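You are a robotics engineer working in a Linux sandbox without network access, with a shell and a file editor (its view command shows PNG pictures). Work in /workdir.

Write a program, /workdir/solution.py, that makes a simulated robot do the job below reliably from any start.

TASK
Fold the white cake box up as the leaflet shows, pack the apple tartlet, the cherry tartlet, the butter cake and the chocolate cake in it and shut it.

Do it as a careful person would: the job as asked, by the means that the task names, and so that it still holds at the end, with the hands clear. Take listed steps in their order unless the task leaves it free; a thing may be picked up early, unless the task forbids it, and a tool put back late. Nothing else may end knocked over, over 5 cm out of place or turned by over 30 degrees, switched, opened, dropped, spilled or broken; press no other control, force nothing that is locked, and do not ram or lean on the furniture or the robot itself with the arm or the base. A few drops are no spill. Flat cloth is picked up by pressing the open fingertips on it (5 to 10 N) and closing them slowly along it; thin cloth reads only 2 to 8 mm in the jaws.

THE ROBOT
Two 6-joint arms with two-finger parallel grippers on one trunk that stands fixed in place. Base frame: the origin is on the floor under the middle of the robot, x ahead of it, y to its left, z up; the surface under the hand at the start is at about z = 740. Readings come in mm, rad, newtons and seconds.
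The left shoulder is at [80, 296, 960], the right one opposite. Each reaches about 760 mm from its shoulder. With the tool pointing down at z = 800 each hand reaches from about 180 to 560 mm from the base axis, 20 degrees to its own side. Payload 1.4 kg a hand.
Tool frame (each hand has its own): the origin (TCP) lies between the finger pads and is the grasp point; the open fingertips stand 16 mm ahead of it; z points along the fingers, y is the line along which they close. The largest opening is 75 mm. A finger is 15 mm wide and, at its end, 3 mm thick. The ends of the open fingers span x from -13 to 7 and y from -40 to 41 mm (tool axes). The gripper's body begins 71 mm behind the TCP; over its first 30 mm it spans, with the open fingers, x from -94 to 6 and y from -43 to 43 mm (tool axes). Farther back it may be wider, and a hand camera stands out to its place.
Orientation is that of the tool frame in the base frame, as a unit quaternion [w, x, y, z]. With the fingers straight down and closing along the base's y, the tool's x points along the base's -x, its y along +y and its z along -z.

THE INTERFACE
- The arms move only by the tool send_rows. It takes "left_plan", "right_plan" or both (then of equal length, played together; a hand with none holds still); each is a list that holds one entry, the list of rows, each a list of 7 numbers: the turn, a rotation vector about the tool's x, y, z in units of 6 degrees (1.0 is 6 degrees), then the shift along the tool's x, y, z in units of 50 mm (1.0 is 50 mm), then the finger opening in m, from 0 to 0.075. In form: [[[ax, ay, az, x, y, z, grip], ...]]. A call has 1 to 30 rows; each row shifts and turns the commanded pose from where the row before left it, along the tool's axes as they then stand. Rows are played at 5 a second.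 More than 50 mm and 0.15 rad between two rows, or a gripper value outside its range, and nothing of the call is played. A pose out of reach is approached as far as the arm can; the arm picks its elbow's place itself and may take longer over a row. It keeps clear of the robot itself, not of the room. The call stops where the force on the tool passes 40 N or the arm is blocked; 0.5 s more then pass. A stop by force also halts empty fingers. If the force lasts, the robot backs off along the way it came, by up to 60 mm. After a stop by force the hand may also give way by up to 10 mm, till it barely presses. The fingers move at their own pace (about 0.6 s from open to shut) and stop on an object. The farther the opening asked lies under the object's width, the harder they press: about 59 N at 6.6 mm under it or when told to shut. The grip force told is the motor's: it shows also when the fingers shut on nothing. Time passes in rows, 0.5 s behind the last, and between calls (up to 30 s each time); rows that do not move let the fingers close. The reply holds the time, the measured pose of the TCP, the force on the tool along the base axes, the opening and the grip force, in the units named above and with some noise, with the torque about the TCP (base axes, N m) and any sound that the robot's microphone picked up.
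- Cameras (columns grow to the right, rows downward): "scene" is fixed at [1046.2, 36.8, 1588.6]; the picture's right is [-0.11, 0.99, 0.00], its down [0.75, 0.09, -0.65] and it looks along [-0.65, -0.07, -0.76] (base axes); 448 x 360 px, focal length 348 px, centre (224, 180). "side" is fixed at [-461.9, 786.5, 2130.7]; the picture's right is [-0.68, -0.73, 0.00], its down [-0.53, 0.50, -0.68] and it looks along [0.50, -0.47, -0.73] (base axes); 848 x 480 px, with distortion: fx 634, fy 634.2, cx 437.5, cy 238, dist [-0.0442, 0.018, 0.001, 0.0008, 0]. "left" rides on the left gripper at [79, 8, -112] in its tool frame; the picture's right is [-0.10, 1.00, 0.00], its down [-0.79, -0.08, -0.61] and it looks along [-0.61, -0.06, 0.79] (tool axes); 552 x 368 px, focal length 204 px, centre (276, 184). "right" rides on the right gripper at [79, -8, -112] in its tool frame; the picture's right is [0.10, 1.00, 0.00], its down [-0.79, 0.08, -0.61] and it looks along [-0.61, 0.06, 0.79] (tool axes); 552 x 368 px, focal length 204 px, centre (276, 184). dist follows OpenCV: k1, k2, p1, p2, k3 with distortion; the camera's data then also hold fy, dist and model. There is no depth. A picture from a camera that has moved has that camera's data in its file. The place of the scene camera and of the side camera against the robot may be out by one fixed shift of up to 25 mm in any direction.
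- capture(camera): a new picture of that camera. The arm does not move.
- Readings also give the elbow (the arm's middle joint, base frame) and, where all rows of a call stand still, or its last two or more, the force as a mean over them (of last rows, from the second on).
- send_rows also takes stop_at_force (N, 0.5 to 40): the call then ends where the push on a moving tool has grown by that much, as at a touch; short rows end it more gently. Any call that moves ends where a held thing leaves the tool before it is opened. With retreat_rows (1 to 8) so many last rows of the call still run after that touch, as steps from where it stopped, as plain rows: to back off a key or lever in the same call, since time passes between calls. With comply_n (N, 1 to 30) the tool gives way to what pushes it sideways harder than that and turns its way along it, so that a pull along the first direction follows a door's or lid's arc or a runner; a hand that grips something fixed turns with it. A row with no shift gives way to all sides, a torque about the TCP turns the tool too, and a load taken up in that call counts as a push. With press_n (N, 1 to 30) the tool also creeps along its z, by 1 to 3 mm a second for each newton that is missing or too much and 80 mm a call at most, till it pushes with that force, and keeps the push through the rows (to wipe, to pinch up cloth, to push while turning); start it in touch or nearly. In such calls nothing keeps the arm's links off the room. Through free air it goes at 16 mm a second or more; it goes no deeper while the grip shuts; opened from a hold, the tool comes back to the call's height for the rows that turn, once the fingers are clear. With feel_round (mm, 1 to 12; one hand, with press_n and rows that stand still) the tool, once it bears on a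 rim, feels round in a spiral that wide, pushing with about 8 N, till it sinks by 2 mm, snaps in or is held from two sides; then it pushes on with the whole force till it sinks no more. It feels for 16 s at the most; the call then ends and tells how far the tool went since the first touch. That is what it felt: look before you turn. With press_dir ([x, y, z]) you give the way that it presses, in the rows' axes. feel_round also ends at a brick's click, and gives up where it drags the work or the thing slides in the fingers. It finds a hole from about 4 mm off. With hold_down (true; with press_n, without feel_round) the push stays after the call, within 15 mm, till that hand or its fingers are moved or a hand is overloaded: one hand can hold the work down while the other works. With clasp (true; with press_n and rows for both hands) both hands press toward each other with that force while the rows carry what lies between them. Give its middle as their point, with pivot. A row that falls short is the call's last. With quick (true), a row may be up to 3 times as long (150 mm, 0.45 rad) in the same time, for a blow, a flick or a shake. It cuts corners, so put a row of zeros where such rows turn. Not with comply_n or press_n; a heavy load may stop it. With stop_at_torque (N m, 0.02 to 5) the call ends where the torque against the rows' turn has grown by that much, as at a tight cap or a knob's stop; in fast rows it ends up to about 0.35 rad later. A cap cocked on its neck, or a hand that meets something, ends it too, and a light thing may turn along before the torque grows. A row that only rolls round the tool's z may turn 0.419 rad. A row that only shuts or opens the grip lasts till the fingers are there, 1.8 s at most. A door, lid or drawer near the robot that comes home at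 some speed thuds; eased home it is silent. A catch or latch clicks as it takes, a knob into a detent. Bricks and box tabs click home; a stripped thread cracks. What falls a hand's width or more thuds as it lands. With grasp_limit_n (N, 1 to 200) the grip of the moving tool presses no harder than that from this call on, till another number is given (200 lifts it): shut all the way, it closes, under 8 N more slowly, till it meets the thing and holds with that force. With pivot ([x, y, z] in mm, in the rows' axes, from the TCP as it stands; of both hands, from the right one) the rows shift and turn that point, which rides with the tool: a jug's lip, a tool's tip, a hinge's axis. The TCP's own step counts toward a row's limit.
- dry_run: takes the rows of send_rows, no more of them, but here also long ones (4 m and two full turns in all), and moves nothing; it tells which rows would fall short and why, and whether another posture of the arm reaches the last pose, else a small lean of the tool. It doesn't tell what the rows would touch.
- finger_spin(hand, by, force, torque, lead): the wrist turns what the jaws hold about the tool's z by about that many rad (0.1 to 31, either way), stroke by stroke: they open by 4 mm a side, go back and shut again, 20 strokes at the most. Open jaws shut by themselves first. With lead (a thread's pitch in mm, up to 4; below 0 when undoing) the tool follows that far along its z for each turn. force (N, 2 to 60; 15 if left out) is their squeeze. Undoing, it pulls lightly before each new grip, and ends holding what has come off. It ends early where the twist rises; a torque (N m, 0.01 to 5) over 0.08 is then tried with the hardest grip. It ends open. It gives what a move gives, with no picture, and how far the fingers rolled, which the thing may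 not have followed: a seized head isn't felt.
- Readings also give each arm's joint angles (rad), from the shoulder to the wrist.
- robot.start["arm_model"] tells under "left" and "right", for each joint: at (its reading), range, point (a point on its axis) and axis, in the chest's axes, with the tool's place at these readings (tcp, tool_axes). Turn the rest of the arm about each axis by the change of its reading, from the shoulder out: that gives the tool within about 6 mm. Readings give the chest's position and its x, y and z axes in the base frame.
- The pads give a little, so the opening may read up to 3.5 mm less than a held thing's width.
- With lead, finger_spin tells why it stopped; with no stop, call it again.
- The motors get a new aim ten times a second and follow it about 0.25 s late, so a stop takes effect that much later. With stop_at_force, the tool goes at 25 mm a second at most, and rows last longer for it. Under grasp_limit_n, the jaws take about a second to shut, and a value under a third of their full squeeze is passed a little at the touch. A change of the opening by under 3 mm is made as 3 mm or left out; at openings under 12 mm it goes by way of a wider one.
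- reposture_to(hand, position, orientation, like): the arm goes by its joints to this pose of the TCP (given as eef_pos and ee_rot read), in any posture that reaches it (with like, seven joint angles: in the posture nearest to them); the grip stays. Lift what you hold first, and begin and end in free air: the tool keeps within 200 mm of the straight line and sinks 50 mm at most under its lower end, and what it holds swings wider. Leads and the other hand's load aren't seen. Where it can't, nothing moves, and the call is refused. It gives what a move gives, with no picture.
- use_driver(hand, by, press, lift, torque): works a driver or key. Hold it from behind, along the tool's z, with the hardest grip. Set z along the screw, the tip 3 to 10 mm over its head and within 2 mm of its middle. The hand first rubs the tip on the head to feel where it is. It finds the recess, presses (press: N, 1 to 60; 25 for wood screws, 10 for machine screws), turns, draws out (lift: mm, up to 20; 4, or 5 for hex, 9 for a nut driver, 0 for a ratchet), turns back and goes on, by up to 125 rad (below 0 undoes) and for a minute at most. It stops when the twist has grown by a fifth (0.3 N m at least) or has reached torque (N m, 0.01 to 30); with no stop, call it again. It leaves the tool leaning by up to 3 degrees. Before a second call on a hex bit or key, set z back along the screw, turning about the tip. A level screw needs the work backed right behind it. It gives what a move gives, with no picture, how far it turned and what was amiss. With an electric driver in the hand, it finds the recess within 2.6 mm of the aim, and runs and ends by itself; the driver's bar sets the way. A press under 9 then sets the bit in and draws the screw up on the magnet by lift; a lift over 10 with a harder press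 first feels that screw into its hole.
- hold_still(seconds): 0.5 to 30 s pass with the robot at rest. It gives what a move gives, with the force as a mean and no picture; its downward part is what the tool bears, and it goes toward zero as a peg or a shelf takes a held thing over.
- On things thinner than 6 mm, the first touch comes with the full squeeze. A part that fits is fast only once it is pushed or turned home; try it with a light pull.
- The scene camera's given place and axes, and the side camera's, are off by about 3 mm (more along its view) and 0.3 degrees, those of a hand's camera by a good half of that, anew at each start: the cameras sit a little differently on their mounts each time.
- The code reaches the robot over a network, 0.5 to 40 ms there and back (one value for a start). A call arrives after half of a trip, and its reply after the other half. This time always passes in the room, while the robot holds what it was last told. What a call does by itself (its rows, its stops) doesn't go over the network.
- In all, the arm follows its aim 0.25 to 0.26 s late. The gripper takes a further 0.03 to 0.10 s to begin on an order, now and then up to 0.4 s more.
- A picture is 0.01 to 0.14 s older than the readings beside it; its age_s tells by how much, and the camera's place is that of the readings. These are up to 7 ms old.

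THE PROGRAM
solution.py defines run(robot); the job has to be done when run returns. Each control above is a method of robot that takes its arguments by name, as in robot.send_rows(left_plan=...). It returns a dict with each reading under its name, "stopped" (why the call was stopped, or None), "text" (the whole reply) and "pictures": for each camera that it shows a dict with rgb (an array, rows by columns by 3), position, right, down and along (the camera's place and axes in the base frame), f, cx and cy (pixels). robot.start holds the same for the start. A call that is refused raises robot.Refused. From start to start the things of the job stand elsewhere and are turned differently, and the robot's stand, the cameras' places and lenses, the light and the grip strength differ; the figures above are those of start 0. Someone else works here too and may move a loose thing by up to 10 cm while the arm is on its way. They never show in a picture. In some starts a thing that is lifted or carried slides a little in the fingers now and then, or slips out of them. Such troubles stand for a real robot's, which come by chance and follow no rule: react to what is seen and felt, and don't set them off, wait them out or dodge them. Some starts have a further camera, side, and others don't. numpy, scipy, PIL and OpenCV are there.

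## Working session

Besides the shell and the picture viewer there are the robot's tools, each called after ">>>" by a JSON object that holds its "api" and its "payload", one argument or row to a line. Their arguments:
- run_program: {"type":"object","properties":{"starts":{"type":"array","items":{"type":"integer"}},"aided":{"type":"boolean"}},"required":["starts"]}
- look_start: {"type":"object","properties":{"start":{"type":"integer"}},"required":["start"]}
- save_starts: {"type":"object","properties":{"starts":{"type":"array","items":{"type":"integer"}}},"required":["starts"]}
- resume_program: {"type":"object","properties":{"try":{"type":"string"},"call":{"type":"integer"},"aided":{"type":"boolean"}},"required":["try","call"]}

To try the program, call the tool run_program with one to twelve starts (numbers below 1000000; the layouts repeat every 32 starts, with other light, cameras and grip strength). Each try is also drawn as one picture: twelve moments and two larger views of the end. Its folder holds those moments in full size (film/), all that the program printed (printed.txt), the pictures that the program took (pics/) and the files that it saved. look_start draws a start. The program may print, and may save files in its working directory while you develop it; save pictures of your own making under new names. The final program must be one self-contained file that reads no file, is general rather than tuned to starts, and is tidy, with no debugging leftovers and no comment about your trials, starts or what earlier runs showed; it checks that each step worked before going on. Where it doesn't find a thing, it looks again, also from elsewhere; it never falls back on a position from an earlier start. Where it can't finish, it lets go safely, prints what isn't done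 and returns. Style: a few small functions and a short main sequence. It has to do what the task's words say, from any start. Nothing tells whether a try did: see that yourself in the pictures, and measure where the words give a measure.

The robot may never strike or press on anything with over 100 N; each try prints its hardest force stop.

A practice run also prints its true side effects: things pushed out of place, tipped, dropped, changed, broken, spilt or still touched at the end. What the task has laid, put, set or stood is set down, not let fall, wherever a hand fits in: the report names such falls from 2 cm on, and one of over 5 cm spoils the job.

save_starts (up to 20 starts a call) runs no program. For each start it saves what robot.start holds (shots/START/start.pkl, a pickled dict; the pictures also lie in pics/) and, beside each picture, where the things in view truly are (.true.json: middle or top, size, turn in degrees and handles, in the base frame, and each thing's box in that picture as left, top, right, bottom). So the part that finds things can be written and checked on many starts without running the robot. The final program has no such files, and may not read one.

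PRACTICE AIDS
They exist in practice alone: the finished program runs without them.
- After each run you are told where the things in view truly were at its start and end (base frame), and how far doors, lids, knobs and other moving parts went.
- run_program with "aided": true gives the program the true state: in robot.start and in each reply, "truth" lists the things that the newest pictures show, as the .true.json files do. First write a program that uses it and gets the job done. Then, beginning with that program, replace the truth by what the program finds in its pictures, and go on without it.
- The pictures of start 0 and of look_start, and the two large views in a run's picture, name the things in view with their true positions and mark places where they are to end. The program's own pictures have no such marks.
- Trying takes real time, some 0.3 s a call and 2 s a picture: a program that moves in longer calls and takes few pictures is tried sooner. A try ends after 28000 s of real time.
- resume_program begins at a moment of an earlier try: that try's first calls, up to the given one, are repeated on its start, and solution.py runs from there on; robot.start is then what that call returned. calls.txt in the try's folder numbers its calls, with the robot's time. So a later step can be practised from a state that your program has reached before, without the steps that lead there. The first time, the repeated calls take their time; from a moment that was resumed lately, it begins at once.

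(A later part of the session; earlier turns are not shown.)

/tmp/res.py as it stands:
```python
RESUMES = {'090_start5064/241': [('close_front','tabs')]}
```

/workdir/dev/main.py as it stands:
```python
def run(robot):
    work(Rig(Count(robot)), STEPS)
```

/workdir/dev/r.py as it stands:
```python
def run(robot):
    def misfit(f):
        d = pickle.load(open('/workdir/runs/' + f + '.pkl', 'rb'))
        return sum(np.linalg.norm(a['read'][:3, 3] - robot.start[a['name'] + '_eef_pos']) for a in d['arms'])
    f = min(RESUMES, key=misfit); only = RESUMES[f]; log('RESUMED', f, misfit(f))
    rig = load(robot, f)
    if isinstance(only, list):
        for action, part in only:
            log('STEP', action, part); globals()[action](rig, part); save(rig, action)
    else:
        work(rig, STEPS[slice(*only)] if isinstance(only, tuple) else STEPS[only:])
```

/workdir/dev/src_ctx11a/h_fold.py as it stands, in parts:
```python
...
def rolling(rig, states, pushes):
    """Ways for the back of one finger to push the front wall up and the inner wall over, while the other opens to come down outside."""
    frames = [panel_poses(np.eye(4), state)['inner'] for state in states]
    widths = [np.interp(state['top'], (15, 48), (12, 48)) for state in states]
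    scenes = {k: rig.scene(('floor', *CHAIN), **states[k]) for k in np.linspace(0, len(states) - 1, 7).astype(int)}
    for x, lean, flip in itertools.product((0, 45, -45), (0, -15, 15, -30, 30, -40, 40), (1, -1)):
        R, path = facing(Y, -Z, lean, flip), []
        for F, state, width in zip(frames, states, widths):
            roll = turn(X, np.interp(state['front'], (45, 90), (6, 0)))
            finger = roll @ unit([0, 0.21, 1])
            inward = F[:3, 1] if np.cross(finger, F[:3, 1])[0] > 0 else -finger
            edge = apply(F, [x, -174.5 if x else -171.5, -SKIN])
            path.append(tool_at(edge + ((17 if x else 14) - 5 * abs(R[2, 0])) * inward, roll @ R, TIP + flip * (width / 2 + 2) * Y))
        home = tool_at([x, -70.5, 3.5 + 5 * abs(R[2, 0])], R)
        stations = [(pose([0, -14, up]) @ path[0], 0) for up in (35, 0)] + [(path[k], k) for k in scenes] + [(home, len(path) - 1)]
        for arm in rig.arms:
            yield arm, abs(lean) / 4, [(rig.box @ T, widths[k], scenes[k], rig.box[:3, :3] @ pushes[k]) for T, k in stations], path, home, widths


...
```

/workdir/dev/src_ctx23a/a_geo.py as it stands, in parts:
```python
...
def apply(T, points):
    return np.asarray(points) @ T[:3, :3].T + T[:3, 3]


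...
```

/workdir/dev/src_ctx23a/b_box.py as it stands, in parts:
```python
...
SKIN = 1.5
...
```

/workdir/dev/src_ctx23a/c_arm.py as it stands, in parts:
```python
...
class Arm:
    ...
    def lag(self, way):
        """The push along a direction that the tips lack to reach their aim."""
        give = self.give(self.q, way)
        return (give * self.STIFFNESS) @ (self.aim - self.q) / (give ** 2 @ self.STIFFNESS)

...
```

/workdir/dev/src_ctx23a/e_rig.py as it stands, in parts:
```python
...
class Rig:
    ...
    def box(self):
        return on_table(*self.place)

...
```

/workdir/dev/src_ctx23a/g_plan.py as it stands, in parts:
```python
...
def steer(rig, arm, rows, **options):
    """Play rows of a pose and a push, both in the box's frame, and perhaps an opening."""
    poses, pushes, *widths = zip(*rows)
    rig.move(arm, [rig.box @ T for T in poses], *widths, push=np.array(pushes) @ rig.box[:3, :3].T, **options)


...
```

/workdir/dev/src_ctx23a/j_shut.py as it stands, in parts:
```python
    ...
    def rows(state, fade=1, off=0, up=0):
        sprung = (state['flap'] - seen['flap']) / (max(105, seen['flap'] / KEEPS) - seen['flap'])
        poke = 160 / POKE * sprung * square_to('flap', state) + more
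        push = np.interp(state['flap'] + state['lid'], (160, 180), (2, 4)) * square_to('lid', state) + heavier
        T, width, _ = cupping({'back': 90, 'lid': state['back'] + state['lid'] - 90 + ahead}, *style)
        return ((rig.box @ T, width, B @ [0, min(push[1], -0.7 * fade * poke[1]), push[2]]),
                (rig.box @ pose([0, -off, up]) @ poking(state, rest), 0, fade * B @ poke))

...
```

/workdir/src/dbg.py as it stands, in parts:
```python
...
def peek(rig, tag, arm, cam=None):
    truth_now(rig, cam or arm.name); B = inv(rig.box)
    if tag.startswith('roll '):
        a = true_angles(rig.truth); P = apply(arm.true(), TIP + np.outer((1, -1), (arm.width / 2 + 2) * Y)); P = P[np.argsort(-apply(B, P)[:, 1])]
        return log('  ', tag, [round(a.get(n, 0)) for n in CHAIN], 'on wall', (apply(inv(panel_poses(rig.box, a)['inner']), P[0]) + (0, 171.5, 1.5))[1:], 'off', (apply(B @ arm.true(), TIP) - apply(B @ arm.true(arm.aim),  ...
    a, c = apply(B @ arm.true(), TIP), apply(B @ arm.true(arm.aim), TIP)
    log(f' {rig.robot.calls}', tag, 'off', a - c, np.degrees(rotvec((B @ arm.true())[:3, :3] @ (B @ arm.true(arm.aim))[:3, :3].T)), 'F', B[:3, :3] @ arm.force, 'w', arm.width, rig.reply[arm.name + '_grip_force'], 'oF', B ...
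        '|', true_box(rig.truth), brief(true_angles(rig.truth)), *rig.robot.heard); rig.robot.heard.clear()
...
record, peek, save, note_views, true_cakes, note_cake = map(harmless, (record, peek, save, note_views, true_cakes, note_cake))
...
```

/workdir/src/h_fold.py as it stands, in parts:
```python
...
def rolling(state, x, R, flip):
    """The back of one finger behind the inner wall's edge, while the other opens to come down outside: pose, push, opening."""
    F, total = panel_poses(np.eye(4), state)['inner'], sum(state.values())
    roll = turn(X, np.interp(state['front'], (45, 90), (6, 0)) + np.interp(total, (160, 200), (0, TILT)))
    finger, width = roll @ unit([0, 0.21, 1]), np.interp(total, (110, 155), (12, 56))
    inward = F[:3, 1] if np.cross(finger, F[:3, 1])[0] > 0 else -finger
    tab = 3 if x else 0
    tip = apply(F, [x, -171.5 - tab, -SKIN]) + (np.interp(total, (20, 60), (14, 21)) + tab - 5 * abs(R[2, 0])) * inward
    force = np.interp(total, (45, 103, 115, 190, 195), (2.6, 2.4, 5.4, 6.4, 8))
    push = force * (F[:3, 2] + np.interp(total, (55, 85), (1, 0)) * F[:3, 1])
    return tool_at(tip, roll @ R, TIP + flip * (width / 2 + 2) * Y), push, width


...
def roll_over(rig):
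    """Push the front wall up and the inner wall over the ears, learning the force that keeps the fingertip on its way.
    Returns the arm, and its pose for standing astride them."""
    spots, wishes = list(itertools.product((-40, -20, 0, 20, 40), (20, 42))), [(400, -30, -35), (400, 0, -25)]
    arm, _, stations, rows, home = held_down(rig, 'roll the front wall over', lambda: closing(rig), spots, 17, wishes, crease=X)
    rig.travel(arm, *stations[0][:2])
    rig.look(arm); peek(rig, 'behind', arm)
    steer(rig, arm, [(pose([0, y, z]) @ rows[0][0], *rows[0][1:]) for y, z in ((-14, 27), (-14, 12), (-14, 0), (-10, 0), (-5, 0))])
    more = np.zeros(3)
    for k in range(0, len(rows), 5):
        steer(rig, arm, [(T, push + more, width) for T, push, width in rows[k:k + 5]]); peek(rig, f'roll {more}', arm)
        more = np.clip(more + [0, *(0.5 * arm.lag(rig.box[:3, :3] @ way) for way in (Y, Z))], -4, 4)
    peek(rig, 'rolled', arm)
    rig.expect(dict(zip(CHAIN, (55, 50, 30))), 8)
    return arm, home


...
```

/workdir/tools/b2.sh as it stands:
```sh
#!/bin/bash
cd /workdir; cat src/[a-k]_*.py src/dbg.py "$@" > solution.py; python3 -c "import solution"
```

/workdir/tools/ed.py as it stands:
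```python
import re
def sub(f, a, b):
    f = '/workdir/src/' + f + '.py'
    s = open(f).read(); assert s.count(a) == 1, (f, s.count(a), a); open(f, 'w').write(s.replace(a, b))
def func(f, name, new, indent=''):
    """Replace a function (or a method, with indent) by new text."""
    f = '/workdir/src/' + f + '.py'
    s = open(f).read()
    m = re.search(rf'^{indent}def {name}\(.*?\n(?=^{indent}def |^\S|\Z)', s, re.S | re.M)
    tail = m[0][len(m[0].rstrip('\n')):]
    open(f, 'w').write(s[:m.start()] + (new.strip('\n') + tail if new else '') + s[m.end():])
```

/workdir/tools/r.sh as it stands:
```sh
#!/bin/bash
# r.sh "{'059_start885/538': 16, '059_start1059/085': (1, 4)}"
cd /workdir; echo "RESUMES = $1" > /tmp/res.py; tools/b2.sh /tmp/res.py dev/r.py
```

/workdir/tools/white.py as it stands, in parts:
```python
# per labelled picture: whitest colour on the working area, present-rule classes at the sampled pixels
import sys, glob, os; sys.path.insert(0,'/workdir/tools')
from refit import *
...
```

```bash
cd /workdir; python3 - <<'E'
import sys; sys.path.insert(0,'/workdir/tools')
from ed import *
f='h_fold'
sub(f, """    tab = 3 if x else 0
    tip = apply(F, [x, -171.5 - tab, -SKIN]) + (np.interp(total, (20, 60), (14, 21)) + tab - 5 * abs(R[2, 0])) * inward
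    force = np.interp(total, (45, 103, 115, 190, 195), (2.6, 2.4, 5.4, 6.4, 8))
""", """    edge = apply(F, [x, -174.5 if x else -171.5, -SKIN])
    tip = edge + (min(23 if x else 20, edge[2] - 6) - 5 * abs(R[2, 0])) * inward
    force = np.interp(total, (45, 103, 115, 190, 195), (2.6, 2.2, 4.8, 6.2, 8))
""")
sub(f, """    more = np.zeros(3)
    for k in range(0, len(rows), 5):
        steer(rig, arm, [(T, push + more, width) for T, push, width in rows[k:k + 5]]); peek(rig, f'roll {more}', arm)
        more = np.clip(more + [0, *(0.5 * arm.lag(rig.box[:3, :3] @ way) for way in (Y, Z))], -4, 4)
    peek(rig, 'rolled', arm)
""", """    more, cuts = np.zeros(3), [0, *range(len(rows) // 3, len(rows), 5), len(rows)]
    for start, end in zip(cuts, cuts[1:]):
        steer(rig, arm, [(T, push + more, width) for T, push, width in rows[start:end]]); peek(rig, f'roll {more}', arm)
        more = np.clip(more + [0, *(0.5 * arm.lag(rig.box[:3, :3] @ way) for way in (Y, Z))], -4, (0, 1.5, 3))
    peek(rig, 'rolled', arm)
""")
E
cat tools/dry.py | head -60; tools/b2.sh dev/main.py; time python3 tools/dry.py 2>&1 | tail -36 | cut -c1-220 | tr '\n' ';'
```

```text
"""Run solution.run without physics: python3 tools/dry.py [-v] [-see] layouts...   (-see: with drawn pictures and the real vision code)"""
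import sys, time, pickle, json, glob, os, io, contextlib
os.environ['OMP_NUM_THREADS'] = os.environ['OPENBLAS_NUM_THREADS'] = '1'
sys.path.insert(0, '/workdir')
import numpy as np, cv2, solution as S
cv2.setNumThreads(0)
from multiprocessing import Pool
CHARTS = pickle.load(open('/workdir/shots/charts.pkl', 'rb'))
V, SEE = '-v' in sys.argv, '-see' in sys.argv
NAMES = 'apple tartlet', 'cherry tartlet', 'butter cake', 'chocolate cake'
class Fake:
    class Refused(Exception): pass
    def __init__(self, n):
        self.n, self.start = n, pickle.load(open(f'/workdir/shots/{n}/start.pkl', 'rb'))
        self.start['truth'] = [t for f in glob.glob(f'/workdir/shots/{n}/pics/*.true.json') for t in json.load(open(f))['things']]
        th = {t['name']: t for t in self.start['truth']}; b = th['white cake box']
        self.place = np.array([*b['centre'][:2], b['yaw']]); self.cakes = [np.array(th[k]['centre']) for k in NAMES]
        self.t = 0; self.pics = 0; self.held = None
    def hold_still(self, seconds): self.t += seconds; return {}
    def hear(self, *a): pass
    def capture(self, camera):
        rig = Fake.rig; self.pics += 1
        arm = {a.name: a for a in rig.arms}.get(camera, rig.arms[0]); p = dict(self.start['pictures'][arm.name])
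        mount = S.inv(S.Arm(self.start, arm.name).read) @ S.View(p).pose; C = arm.read @ mount
        p.update(position=C[:3, 3], right=C[:3, 0], down=C[:3, 1], along=C[:3, 2])
        v = S.View(p); v.pose = arm.true() @ mount; img = np.zeros_like(p['rgb']); img[:] = 105, 130, 165
        for b in CHARTS[self.n % 32][2]:
            T = S.inv(np.r_[b[:, :4], [[0, 0, 0, 1]]]); img[S.draw(v.shape, [[v.pixels(S.apply(T, (b[:, 4] - 4) * [[1, 1, -.5], [1, -1, -.5], [-1, -1, -.5], [-1, 1, -.5]]))]]) > 0] = 190, 130, 70
        img[v.silhouette(rig.box if rig.table is not None else S.on_table(*self.place), rig.angles) > 0] = 190
        for c in self.cakes:
            a = np.linspace(0, 6.28, 30); P = np.vstack([c + np.c_[25.5 * np.cos(a), 25.5 * np.sin(a), 0 * a + z] for z in (-9, 9)])
            if S.apply(S.inv(v.pose), P)[:, 2].min() > 30: cv2.fillPoly(img, [cv2.convexHull(np.int32(v.pixels(P) * 8))], (110, 45, 20), shift=3)
        p['rgb'] = img
        return {'pictures': {camera: p}}
def frames():
    f = sys._getframe()
    while f:
        yield f; f = f.f_back
def play(self, plans, **o):
    r = getattr(self.robot, 'r', self.robot); Fake.rig = self
    for arm, steps in plans.items():
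        for q, g, p in steps:
            if arm.slack(q) < -8: raise S.Trouble(f'out of reach {arm.name} {np.degrees(q).round()} ' + '<'.join(f.name for f in __import__('traceback').extract_stack()[::-1][2:6]))
            q = np.clip(q, *arm.range.T); key = Fake.step + ':' + next((f.f_code.co_name for f in frames() if f.f_code.co_name in ('face', 'inspect', 'shift')), ''); Fake.elbow[key] = min(Fake.elbow.get(key, 99), np.degrees(q[2]))
            arm.aim = arm.q = q; arm.beyond = q + arm.give(q, p); arm.grip = g; arm.width = max(g, 8 if sys._getframe(4).f_code.co_name == 'squeeze' else 2.2)
            if o.get('grasp_limit_n', 99) < 9 and g < 45 and not r.held:
                d = [np.linalg.norm(c - arm.true()[:3, 3]) for c in r.cakes]
                if min(d) < 20: r.held = arm, int(np.argmin(d)), S.apply(S.inv(arm.true()), r.cakes[int(np.argmin(d))])
            if r.held and r.held[0] is arm:
                r.cakes[r.held[1]] = S.apply(arm.true(), r.held[2]); arm.width = max(g, 50)
                if g > 52: r.held = None
        arm.read = arm.chain(arm.q)
    r.t += 0.2 * len(steps) + 0.5; self.reply = {'left_grip_force': 3, 'right_grip_force': 3}; self.clicks += 2 * (o.get('grasp_limit_n') == 12)
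    return True
S.Rig.play = play
S.Rig.hear = lambda *a: None
real_chart = S.chart
def chart(rig, views):
    if SEE: real_chart(rig, views)
    r = getattr(rig.robot, 'r', rig.robot); rig.table, tall, rig.low = CHARTS[r.n % 32]
0: ok sim 1301s cpu 19s moves 8 packc:39;1: ok sim 1210s cpu 19s moves 7 pryw:34 pryw:inspect37;2: ok sim 1206s cpu 18s moves 7 pryw:37 bendw:39;3: ok sim 1216s cpu 20s moves 8 ;4: ok sim 1298s cpu 21s moves 11 ;5: ok sim 1222s cpu 18s moves 8 ;6: ok sim 1193s cpu 15s moves 6 ;7: ok sim 1231s cpu 17s moves 8 closet:35;8: ok sim 1202s cpu 17s moves 8 ;9: ok sim 1217s cpu 19s moves 8 ;10: ok sim 1224s cpu 19s moves 7 ;11: ok sim 1199s cpu 15s moves 6 bends:37 bends:inspect39;12: ok sim 1205s cpu 20s moves 8 ;13: ok sim 1210s cpu 16s moves 6 ;14: ok sim 1236s cpu 14s moves 6 tucke:39;15: ok sim 1319s cpu 17s moves 8 ;16: ok sim 1230s cpu 20s moves 8 ;17: ok sim 1195s cpu 20s moves 8 ;18: ok sim 1232s cpu 14s moves 6 ;19: ok sim 1190s cpu 17s moves 6 ;20: ok sim 1167s cpu 17s moves 6 ;21: ok sim 1197s cpu 15s moves 6 ;22: ok sim 1256s cpu 21s moves 12 ;23: ok sim 1216s cpu 15s moves 6 ;24: ok sim 1224s cpu 19s moves 7 tucke:37;25: ok sim 1263s cpu 16s moves 7 ;26: ok sim 1170s cpu 14s moves 6 ;27: ok sim 1219s cpu 19s moves 8 ;28: ok sim 1191s cpu 14s moves 6 tucke:38;29: ok sim 1229s cpu 22s moves 8 closet:34;30: ok sim 1208s cpu 14s moves 7 ;31: ok sim 1316s cpu 33s moves 10 ;
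real	5m2.654s
user	9m19.621s
sys	0m4.244s
```

```bash
cd /workdir; tools/r.sh "{'090_start5064/241': [('close_front','tabs')], '090_start5064/298': [('close_front','tabs')]}"
```

```text
(no output)
```

>>> {"api": "resume_program", "payload": {
  "try": "090_start5064",
  "call": 241,
  "aided": true
}}

```text
start 5064: the program ran to its end; ended at 622 s after 57 calls; force stops 0; side effects: none; picture: runs/095_start5064/film.png
truly, at the start (base frame, mm): white cake box middle [335.0, -4.0, 741.0], turned -86.0 degrees; apple tartlet middle [340.0, 368.0, 757.0], turned 116.0 degrees; white cake box inside top [337.0, -4.0, 743.0], turned -86.0 degrees; cherry tartlet middle [262.0, 331.0, 757.0], turned 156.0 degrees; butter cake middle [554.0, -258.0, 757.0], turned 179.0 degrees; chocolate cake middle [469.0, -272.0, 757.0], turned -141.0 degrees; white cake box right side middle [343.0, -114.0, 741.0], turned to 0.0 degrees (shut 90.0, open 0.0); white cake box right front ear middle [244.0, -121.0, 741.0], turned to -0.0 degrees (shut 90.0, open 0.0); white cake box front wall middle [238.0, -11.0, 741.0], turned to -0.0 degrees (shut 90.0, open 0.0); white cake box right back ear middle [440.0, -106.0, 741.0], turned to 0.0 degrees (shut 90.0, open 0.0); white cake box wall top middle [211.0, -13.0, 741.0], turned to -0.0 degrees (shut 90.0, open 0.0); white cake box inner wall middle [185.0, -15.0, 741.0], turned to 0.0 degrees (shut 90.0, open 0.0); white cake box left side middle [327.0, 106.0, 741.0], turned to 0.0 degrees (shut 90.0, open 0.0); white cake box back wall middle [433.0, 3.0, 741.0], turned to -0.0 degrees (shut 90.0, open 0.0); white cake box left front ear middle [228.0, 98.0, 741.0], turned to -0.0 degrees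 (shut 90.0, open 0.0); white cake box left back ear middle [424.0, 113.0, 741.0], turned to 0.0 degrees (shut 90.0, open 0.0)
truly, at the end (base frame, mm): white cake box middle [408.0, 1.0, 742.0], turned -51.0 degrees; apple tartlet middle [340.0, 368.0, 757.0], turned 116.0 degrees; white cake box inside top [409.0, 2.0, 743.0], turned -51.0 degrees; cherry tartlet middle [262.0, 331.0, 757.0], turned 156.0 degrees; butter cake middle [554.0, -258.0, 757.0], turned 179.0 degrees; chocolate cake middle [469.0, -272.0, 757.0], turned -141.0 degrees; white cake box wall top middle [352.0, -43.0, 789.0], turned to 89.1 degrees (shut 90.0, open 0.0); white cake box inner wall middle [355.0, -41.0, 765.0], turned to 90.0 degrees (shut 90.0, open 0.0); white cake box front wall middle [350.0, -45.0, 765.0], turned to 89.4 degrees (shut 90.0, open 0.0); white cake box left front ear middle [316.0, 2.0, 765.0], turned to 89.6 degrees (shut 90.0, open 0.0); white cake box right front ear middle [389.0, -88.0, 765.0], turned to 89.6 degrees (shut 90.0, open 0.0); white cake box left side middle [353.0, 69.0, 765.0], turned to 89.2 degrees (shut 90.0, open 0.0); white cake box right side middle [462.0, -66.0, 765.0], turned to 89.2 degrees (shut 90.0, open 0.0); white cake box left back ear middle [425.0, 93.0, 765.0], turned to 88.7 degrees (shut 90.0, open 0.0); white cake box right back ear middle [501.0, -1.0, 765.0], turned to 88.4 degrees (shut 90.0, open 0.0); tartlet board middle [301.0, 349.0, 744.0], turned 116.0 degrees
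truly, parts that move: white cake box right side turns from 90 (shut) to 0 (open) degrees: 0 at the start, 0 to 90.2 on the way, 89.2 at the end; white cake box right front ear turns from 90 (shut) to 0 (open) degrees: -0 at the start, -0 to 100.9 on the way, 89.6 at the end; white cake box front wall turns from 90 (shut) to 0 (open) degrees: -0 at the start, -0 to 91.2 on the way, 89.4 at the end; white cake box right back ear turns from 90 (shut) to 0 (open) degrees: 0 at the start, 0 to 88.7 on the way, 88.4 at the end; white cake box wall top turns from 90 (shut) to 0 (open) degrees: -0 at the start, -0 to 98.1 on the way, 89.1 at the end; white cake box inner wall turns from 90 (shut) to 0 (open) degrees: 0 at the start, 0 to 108.4 on the way, 90 at the end; white cake box left side turns from 90 (shut) to 0 (open) degrees: 0 at the start, 0 to 90.2 on the way, 89.2 at the end; white cake box back wall turns from 90 (shut) to 0 (open) degrees: -0 at the start, -0.8 to -0 on the way, -0 at the end
```

>>> {"api": "resume_program", "payload": {
  "try": "090_start5064",
  "call": 298,
  "aided": true
}}

```text
start 5064: the program ran to its end; ended at 753 s after 53 calls; force stops 0; side effects: none; picture: runs/096_start5064/film.png
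truly, at the start (base frame, mm): white cake box middle [335.0, -4.0, 741.0], turned -86.0 degrees; apple tartlet middle [340.0, 368.0, 757.0], turned 116.0 degrees; white cake box inside top [337.0, -4.0, 743.0], turned -86.0 degrees; cherry tartlet middle [262.0, 331.0, 757.0], turned 156.0 degrees; butter cake middle [554.0, -258.0, 757.0], turned 179.0 degrees; chocolate cake middle [469.0, -272.0, 757.0], turned -141.0 degrees; white cake box right side middle [343.0, -114.0, 741.0], turned to 0.0 degrees (shut 90.0, open 0.0); white cake box right front ear middle [244.0, -121.0, 741.0], turned to -0.0 degrees (shut 90.0, open 0.0); white cake box front wall middle [238.0, -11.0, 741.0], turned to -0.0 degrees (shut 90.0, open 0.0); white cake box right back ear middle [440.0, -106.0, 741.0], turned to 0.0 degrees (shut 90.0, open 0.0); white cake box wall top middle [211.0, -13.0, 741.0], turned to -0.0 degrees (shut 90.0, open 0.0); white cake box inner wall middle [185.0, -15.0, 741.0], turned to 0.0 degrees (shut 90.0, open 0.0); white cake box left side middle [327.0, 106.0, 741.0], turned to 0.0 degrees (shut 90.0, open 0.0); white cake box back wall middle [433.0, 3.0, 741.0], turned to -0.0 degrees (shut 90.0, open 0.0); white cake box left front ear middle [228.0, 98.0, 741.0], turned to -0.0 degrees (shut 90.0, open 0.0); white cake box left back ear middle [424.0, 113.0, 741.0], turned to 0.0 degrees (shut 90.0, open 0.0)
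truly, at the end (base frame, mm): white cake box middle [416.0, 7.0, 742.0], turned -51.0 degrees; apple tartlet middle [340.0, 368.0, 757.0], turned 116.0 degrees; white cake box inside top [417.0, 8.0, 743.0], turned -51.0 degrees; cherry tartlet middle [262.0, 331.0, 757.0], turned 156.0 degrees; butter cake middle [554.0, -258.0, 757.0], turned 179.0 degrees; chocolate cake middle [469.0, -272.0, 757.0], turned -141.0 degrees; white cake box wall top middle [360.0, -38.0, 789.0], turned to 88.6 degrees (shut 90.0, open 0.0); white cake box inner wall middle [363.0, -35.0, 766.0], turned to 90.5 degrees (shut 90.0, open 0.0); white cake box front wall middle [358.0, -40.0, 765.0], turned to 89.4 degrees (shut 90.0, open 0.0); white cake box right front ear middle [397.0, -82.0, 765.0], turned to 89.6 degrees (shut 90.0, open 0.0); white cake box left front ear middle [324.0, 7.0, 765.0], turned to 89.6 degrees (shut 90.0, open 0.0); white cake box right side middle [470.0, -61.0, 765.0], turned to 89.2 degrees (shut 90.0, open 0.0); white cake box left side middle [361.0, 75.0, 765.0], turned to 89.2 degrees (shut 90.0, open 0.0); white cake box right back ear middle [509.0, 5.0, 765.0], turned to 88.4 degrees (shut 90.0, open 0.0); white cake box left back ear middle [433.0, 99.0, 765.0], turned to 88.7 degrees (shut 90.0, open 0.0); white cake box back wall middle [492.0, 68.0, 742.0], turned to -0.0 degrees (shut 90.0, open 0.0)
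truly, parts that move: white cake box right side turns from 90 (shut) to 0 (open) degrees: 0 at the start, 0 to 91.9 on the way, 89.2 at the end; white cake box right front ear turns from 90 (shut) to 0 (open) degrees: -0 at the start, -0 to 98.8 on the way, 89.6 at the end; white cake box front wall turns from 90 (shut) to 0 (open) degrees: -0 at the start, -0 to 90.7 on the way, 89.4 at the end; white cake box right back ear turns from 90 (shut) to 0 (open) degrees: 0 at the start, 0 to 89 on the way, 88.4 at the end; white cake box wall top turns from 90 (shut) to 0 (open) degrees: -0 at the start, -0 to 97.1 on the way, 88.6 at the end; white cake box inner wall turns from 90 (shut) to 0 (open) degrees: 0 at the start, 0 to 110 on the way, 90.5 at the end; white cake box left side turns from 90 (shut) to 0 (open) degrees: 0 at the start, 0 to 91.2 on the way, 89.2 at the end; white cake box back wall turns from 90 (shut) to 0 (open) degrees: -0 at the start, -0.8 to 0.7 on the way, -0 at the end
```

```bash
cd /workdir; for d in $(ls -d runs/*_start5064 | tail -2); do grep -v "look\|SAVED" $d/log.txt | sed -E 's/ oF [^|]*\|[^]]*\]//; s/ (lbe|rbe)=[0-9.]+//g' | cut -c1-190 | head -26; done
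```

```text
RESUMED 090_start5064/241 0.3
STEP close_front tabs
plan roll the front wall over ('right', 0.0) ('left', np.float64(1.0))
RESYNC left [-0.1  0.3 -1.   1.  -0.1 -0.4]
 249 behind off [-1.9  2.2  1.3] [-0.2  0.8  0.2] F [0.8 0.3 0.7] w 12.0 0.1 fro=18.3 lfe=86.7 ls=84.4 rfe=87.1 rs=84.9
   roll [0. 0. 0.] [72, 8, 7] on wall [15.4 -0.4] off [8.4 4.9] F [-4.4  0.2]
   roll [ 0.  -0.5 -1. ] [86, 7, 6] on wall [16.6  1.5] off [1.5 2.8] F [-3.7  1.1]
   roll [ 0.  -0.6 -1.6] [91, 14, 12] on wall [17.3  3.5] off [3.9 1.2] F [-3.6  3.3]
   roll [ 0.  -0.8 -1.8] [91, 28, 14] on wall [15.7  4.1] off [5.3 1.4] F [-2.6  4.5]
   roll [ 0.  -1.1 -2.1] [91, 48, 14] on wall [14.4  4.7] off [ 7.6 -1.6] F [-1.2  5.2]
   roll [ 0.  -1.6 -1.7] [90, 60, 13] on wall [16.   4.8] off [4.4 0.8] F [1.9 3.5]
   roll [ 0.  -1.8 -1.9] [78, 93, 13] on wall [15.1  5.2] off [-5.2 -2.1] F [4.8 4.3]
   roll [ 0.  -1.5 -1.5] [78, 93, 14] on wall [16.1  6.8] off [-5.   1.9] F [ 2.3 10.2]
 267 rolled off [ 1.3 -5.   1.9] [-0.8 -0.4 -0.4] F [ 0.6  2.3 10.2] w 55.2 2.5 fro=77.5 inn=13.8 lfe=88.9 ls=90.0 rfe=88.9 rs=90.0 top=92.8
 269 upright 40.3 off [-0.7  2.7  4.2] [ 0.5  0.6 -0.7] F [ 0.7 -4.8  5.5] w 37.2 1.4 fro=90.6 inn=7.0 lfe=91.9 ls=88.9 rfe=91.9 rs=88.9 top=86.1
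 271 down 27.5 off [-0.4  1.6  3.5] [ 0.3  0.2 -0.7] F [ 1.3 -5.3  9.4] w 35.3 6.4 fro=90.6 inn=17.5 lfe=91.1 ls=90.2 rfe=91.1 rs=90.2 top=98.1
 273 down 11.9 off [-0.8  1.4  0. ] [ 0.1  0.1 -0.5] F [ 0.6 -3.6  5.9] w 34.6 2.4 fro=90.5 inn=39.3 lfe=90.6 ls=90.2 rfe=90.6 rs=90.2 top=98.1
 275 down -5.0 off [-0.8  0.9 -5. ] [-0.  -0.1 -0.4] F [-0.6  0.2  3.4] w 34.7 2.8 fro=90.5 inn=47.9 lfe=89.9 ls=90.2 rfe=89.9 rs=90.2 top=97.8
 277 squeezed off [-1.5  3.  -3.3] [ 0.6 -0.  -0.3] F [ 0.7  2.1 -4.5] w 8.4 54.1 fro=89.9 inn=107.7 lfe=89.6 ls=88.4 rfe=89.6 rs=88.4 top=72.6
 284 seated off [-0.4 -1.7  3.1] [-0.3 -0.2 -0.2] F [-0.6 -0.9  0.6] w 8.9 21.2 fro=89.8 inn=106.3 lfe=89.6 ls=88.5 rfe=89.6 rs=88.5 top=73.9
 287 seated off [-0.5 -5.3 -1.7] [-0.9 -0.3 -0.2] F [ 0.6 -0.1 -1.7] w 9.2 7.8 fro=89.6 inn=99.1 lfe=89.6 ls=88.8 rfe=89.6 rs=88.8 top=81.4 heard=click, click
 289 standing 2 off [0.3 1.3 1.9] [-0.2 -0.3 -0.2] F [-0.2  0.3 -0.6] w 24.2 0.2 fro=89.5 inn=98.1 lfe=89.6 ls=88.8 rfe=89.6 rs=88.8 top=80.9
plan press the tabs home ('right', 0.0)
 294 pressed off [-1.   1.1 -7.6] [ 0.  -0.3  0.1] F [-0.6 -2.5 26.7] w 0.0 40.3 fro=90.5 inn=90.1 lfe=90.6 ls=89.2 rfe=90.6 rs=89.2 top=89.1
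 297 locked 2 off [0.4 0.9 3.7] [0.3 0.  0.2] F [-0.3  1.  -1.2] w 0.0 39.6 fro=89.4 inn=90.0 lfe=89.6 ls=89.2 rfe=89.6 rs=89.2 top=89.1
RESUMED 090_start5064/298 0.5
STEP close_front tabs
plan roll the front wall over ('right', 0.0) ('left', np.float64(1.0))
 306 behind off [ 2.8 -2.1 -4.3] [-0.3 -0.1  0.2] F [ 0.1 -0.8 -0.2] w 12.3 0.1 fro=51.5 lfe=87.3 ls=84.3 rfe=88.0 rs=82.0 top=50.7
   roll [0. 0. 0.] [79, 76, 6] on wall [20.1  4.3] off [ 6.8 -4.3] F [-1.7  2.8]
   roll [ 0.  -0.4  0.9] [85, 82, 7] on wall [19.6  4.6] off [-2.5 -3.6] F [0.1 5.6]
   roll [ 0.  -0.2  1.5] [82, 94, 12] on wall [20.1  5.4] off [-6.3 -1.3] F [1.2 7.1]
   roll [0.  0.1 1.8] [83, 91, 20] on wall [20.2  6.7] off [-6.8  7.3] F [-1.  14.4]
   roll [0.  0.5 0.5] [85, 85, 37] on wall [16.3  7.1] off [-4.7 12.5] F [-0.7 16. ]
 318 rolled off [ 3.5 -4.7 12.5] [-0.3  0.2 -0.2] F [ 1.6 -0.7 16. ] w 56.2 1.8 fro=84.6 inn=37.2 lfe=92.3 ls=91.2 rfe=94.1 rs=91.9 top=85.3
 320 upright 10.2 off [ 4.2  0.6 -5.7] [ 0.2 -0.8 -0.5] F [-0.2 -3.9  3.9] w 34.5 2.7 fro=88.3 inn=43.9 lfe=89.5 ls=90.0 rfe=89.5 rs=90.0 top=97.1
 322 down -4.9 off [ 5.9 -0.3 -5. ] [-0.3 -1.1 -0.3] F [-0.4 -1.7  8.6] w 34.5 2.5 fro=88.4 inn=49.2 lfe=89.5 ls=90.0 rfe=89.5 rs=90.0 top=97.1
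 324 squeezed off [ 4.4  2.3 -3.4] [ 0.4 -0.9 -0.1] F [-0.3  0.9 -2.1] w 8.9 14.3 fro=90.0 inn=110.0 lfe=89.6 ls=88.3 rfe=89.6 rs=88.3 top=70.1
 331 seated off [ 5.  -4.2 -6. ] [-1.2 -1.5 -0. ] F [ 0.1 -1.  -0.8] w 9.1 12.1 fro=89.7 inn=102.7 lfe=89.6 ls=88.7 rfe=89.6 rs=88.7 top=77.6
 334 seated off [ 5.1 -1.2 -2.7] [-0.5 -1.3 -0.1] F [0.4 1.2 0.2] w 8.9 21.6 fro=90.0 inn=101.6 lfe=89.6 ls=88.8 rfe=89.6 rs=88.8 top=78.8
 337 seated off [ 6.  -0.4 -2.9] [-0.3 -1.2 -0.2] F [0.1 0.4 0. ] w 9.0 21.6 fro=89.6 inn=100.9 lfe=89.6 ls=88.7 rfe=89.6 rs=88.7 top=79.6
 340 seated off [5.1 2.3 1. ] [ 0.3 -1.3  0. ] F [0.  0.2 2.1] w 8.9 24.5 fro=89.6 inn=100.2 lfe=89.6 ls=88.8 rfe=89.6 rs=88.8 top=80.2 heard=click, click
 342 standing 2 off [ 5.1  1.1 -1.9] [-0.  -1.2  0. ] F [ 1.3  1.  -0.9] w 23.9 0.1 fro=89.5 inn=99.1 lfe=89.6 ls=88.8 rfe=89.6 rs=88.8 top=79.9
plan press the tabs home ('right', 0.0)
 347 pressed off [ 6.2  0.4 -7.7] [ 0.1 -1.4  0.1] F [-0.5 -1.3 28.4] w 0.0 41.8 fro=90.5 inn=90.7 lfe=90.5 ls=89.2 rfe=90.6 rs=89.2 top=88.4
 350 locked 2 off [5.2 0.5 0.9] [ 0.4 -1.   0.2] F [-0.3  1.3 -1.1] w 0.0 41.3 fro=89.4 inn=90.5 lfe=89.6 ls=89.2 rfe=89.6 rs=89.2 top=88.6
```

```bash
cd /workdir; ls; wc -l src/*.py; md5sum dev/final_v1.py; cat tools/b2.sh; cat tools/strip.py
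```

```text
dev
pics
runs
shots
solution.py
src
start0
tools
view
   139 src/a_geo.py
    77 src/b_box.py
   169 src/c_arm.py
   198 src/d_vis.py
   121 src/dbg.py
   255 src/e_rig.py
   128 src/f_find.py
   262 src/g_plan.py
   336 src/h_fold.py
   104 src/i_pack.py
   143 src/j_shut.py
    64 src/k_main.py
  1996 total
52379262c9ed54796a192a8e2a0caadc  dev/final_v1.py
#!/bin/bash
cd /workdir; cat src/[a-k]_*.py src/dbg.py "$@" > solution.py; python3 -c "import solution"
"""strip.py [-log] : build the final solution.py from src without debugging statements (-log keeps log/record/save, drops only peeks)."""
import ast, glob, re, sys
text = '\n\n\n'.join(open(f).read().strip('\n') for f in sorted(glob.glob('/workdir/src/[a-k]_*.py'))) + '\n'
CALLS = {'log', 'peek', 'save', 'record', 'note_views', 'note_cake'}
ATTRS = {'force', 'stats', 'pic', 'truth', 'last'}
def debug(n):
    return (isinstance(n, ast.Expr) and isinstance(n.value, ast.Call) and getattr(n.value.func, 'id', '') in CALLS
            or isinstance(n, ast.Assign) and getattr(n.targets[0], 'attr', '') in ATTRS)
lines = text.split('\n')
for n in sorted(filter(debug, ast.walk(ast.parse(text))), key=lambda n: (-n.lineno, -n.col_offset)):
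    assert n.lineno == n.end_lineno
    l = lines[n.lineno - 1].encode(); before, after = l[:n.col_offset].decode(), l[n.end_col_offset:].decode()
    if before.strip(): lines[n.lineno - 1] = before.rstrip('; ') + after
    elif after.strip(): lines[n.lineno - 1] = before + after.lstrip('; ')
    else: del lines[n.lineno - 1]
text = re.sub(r'\n{4,}', '\n\n\n', '\n'.join(lines))
open(sys.argv[1] if sys.argv[1:] else '/workdir/solution.py', 'w').write(text)
```

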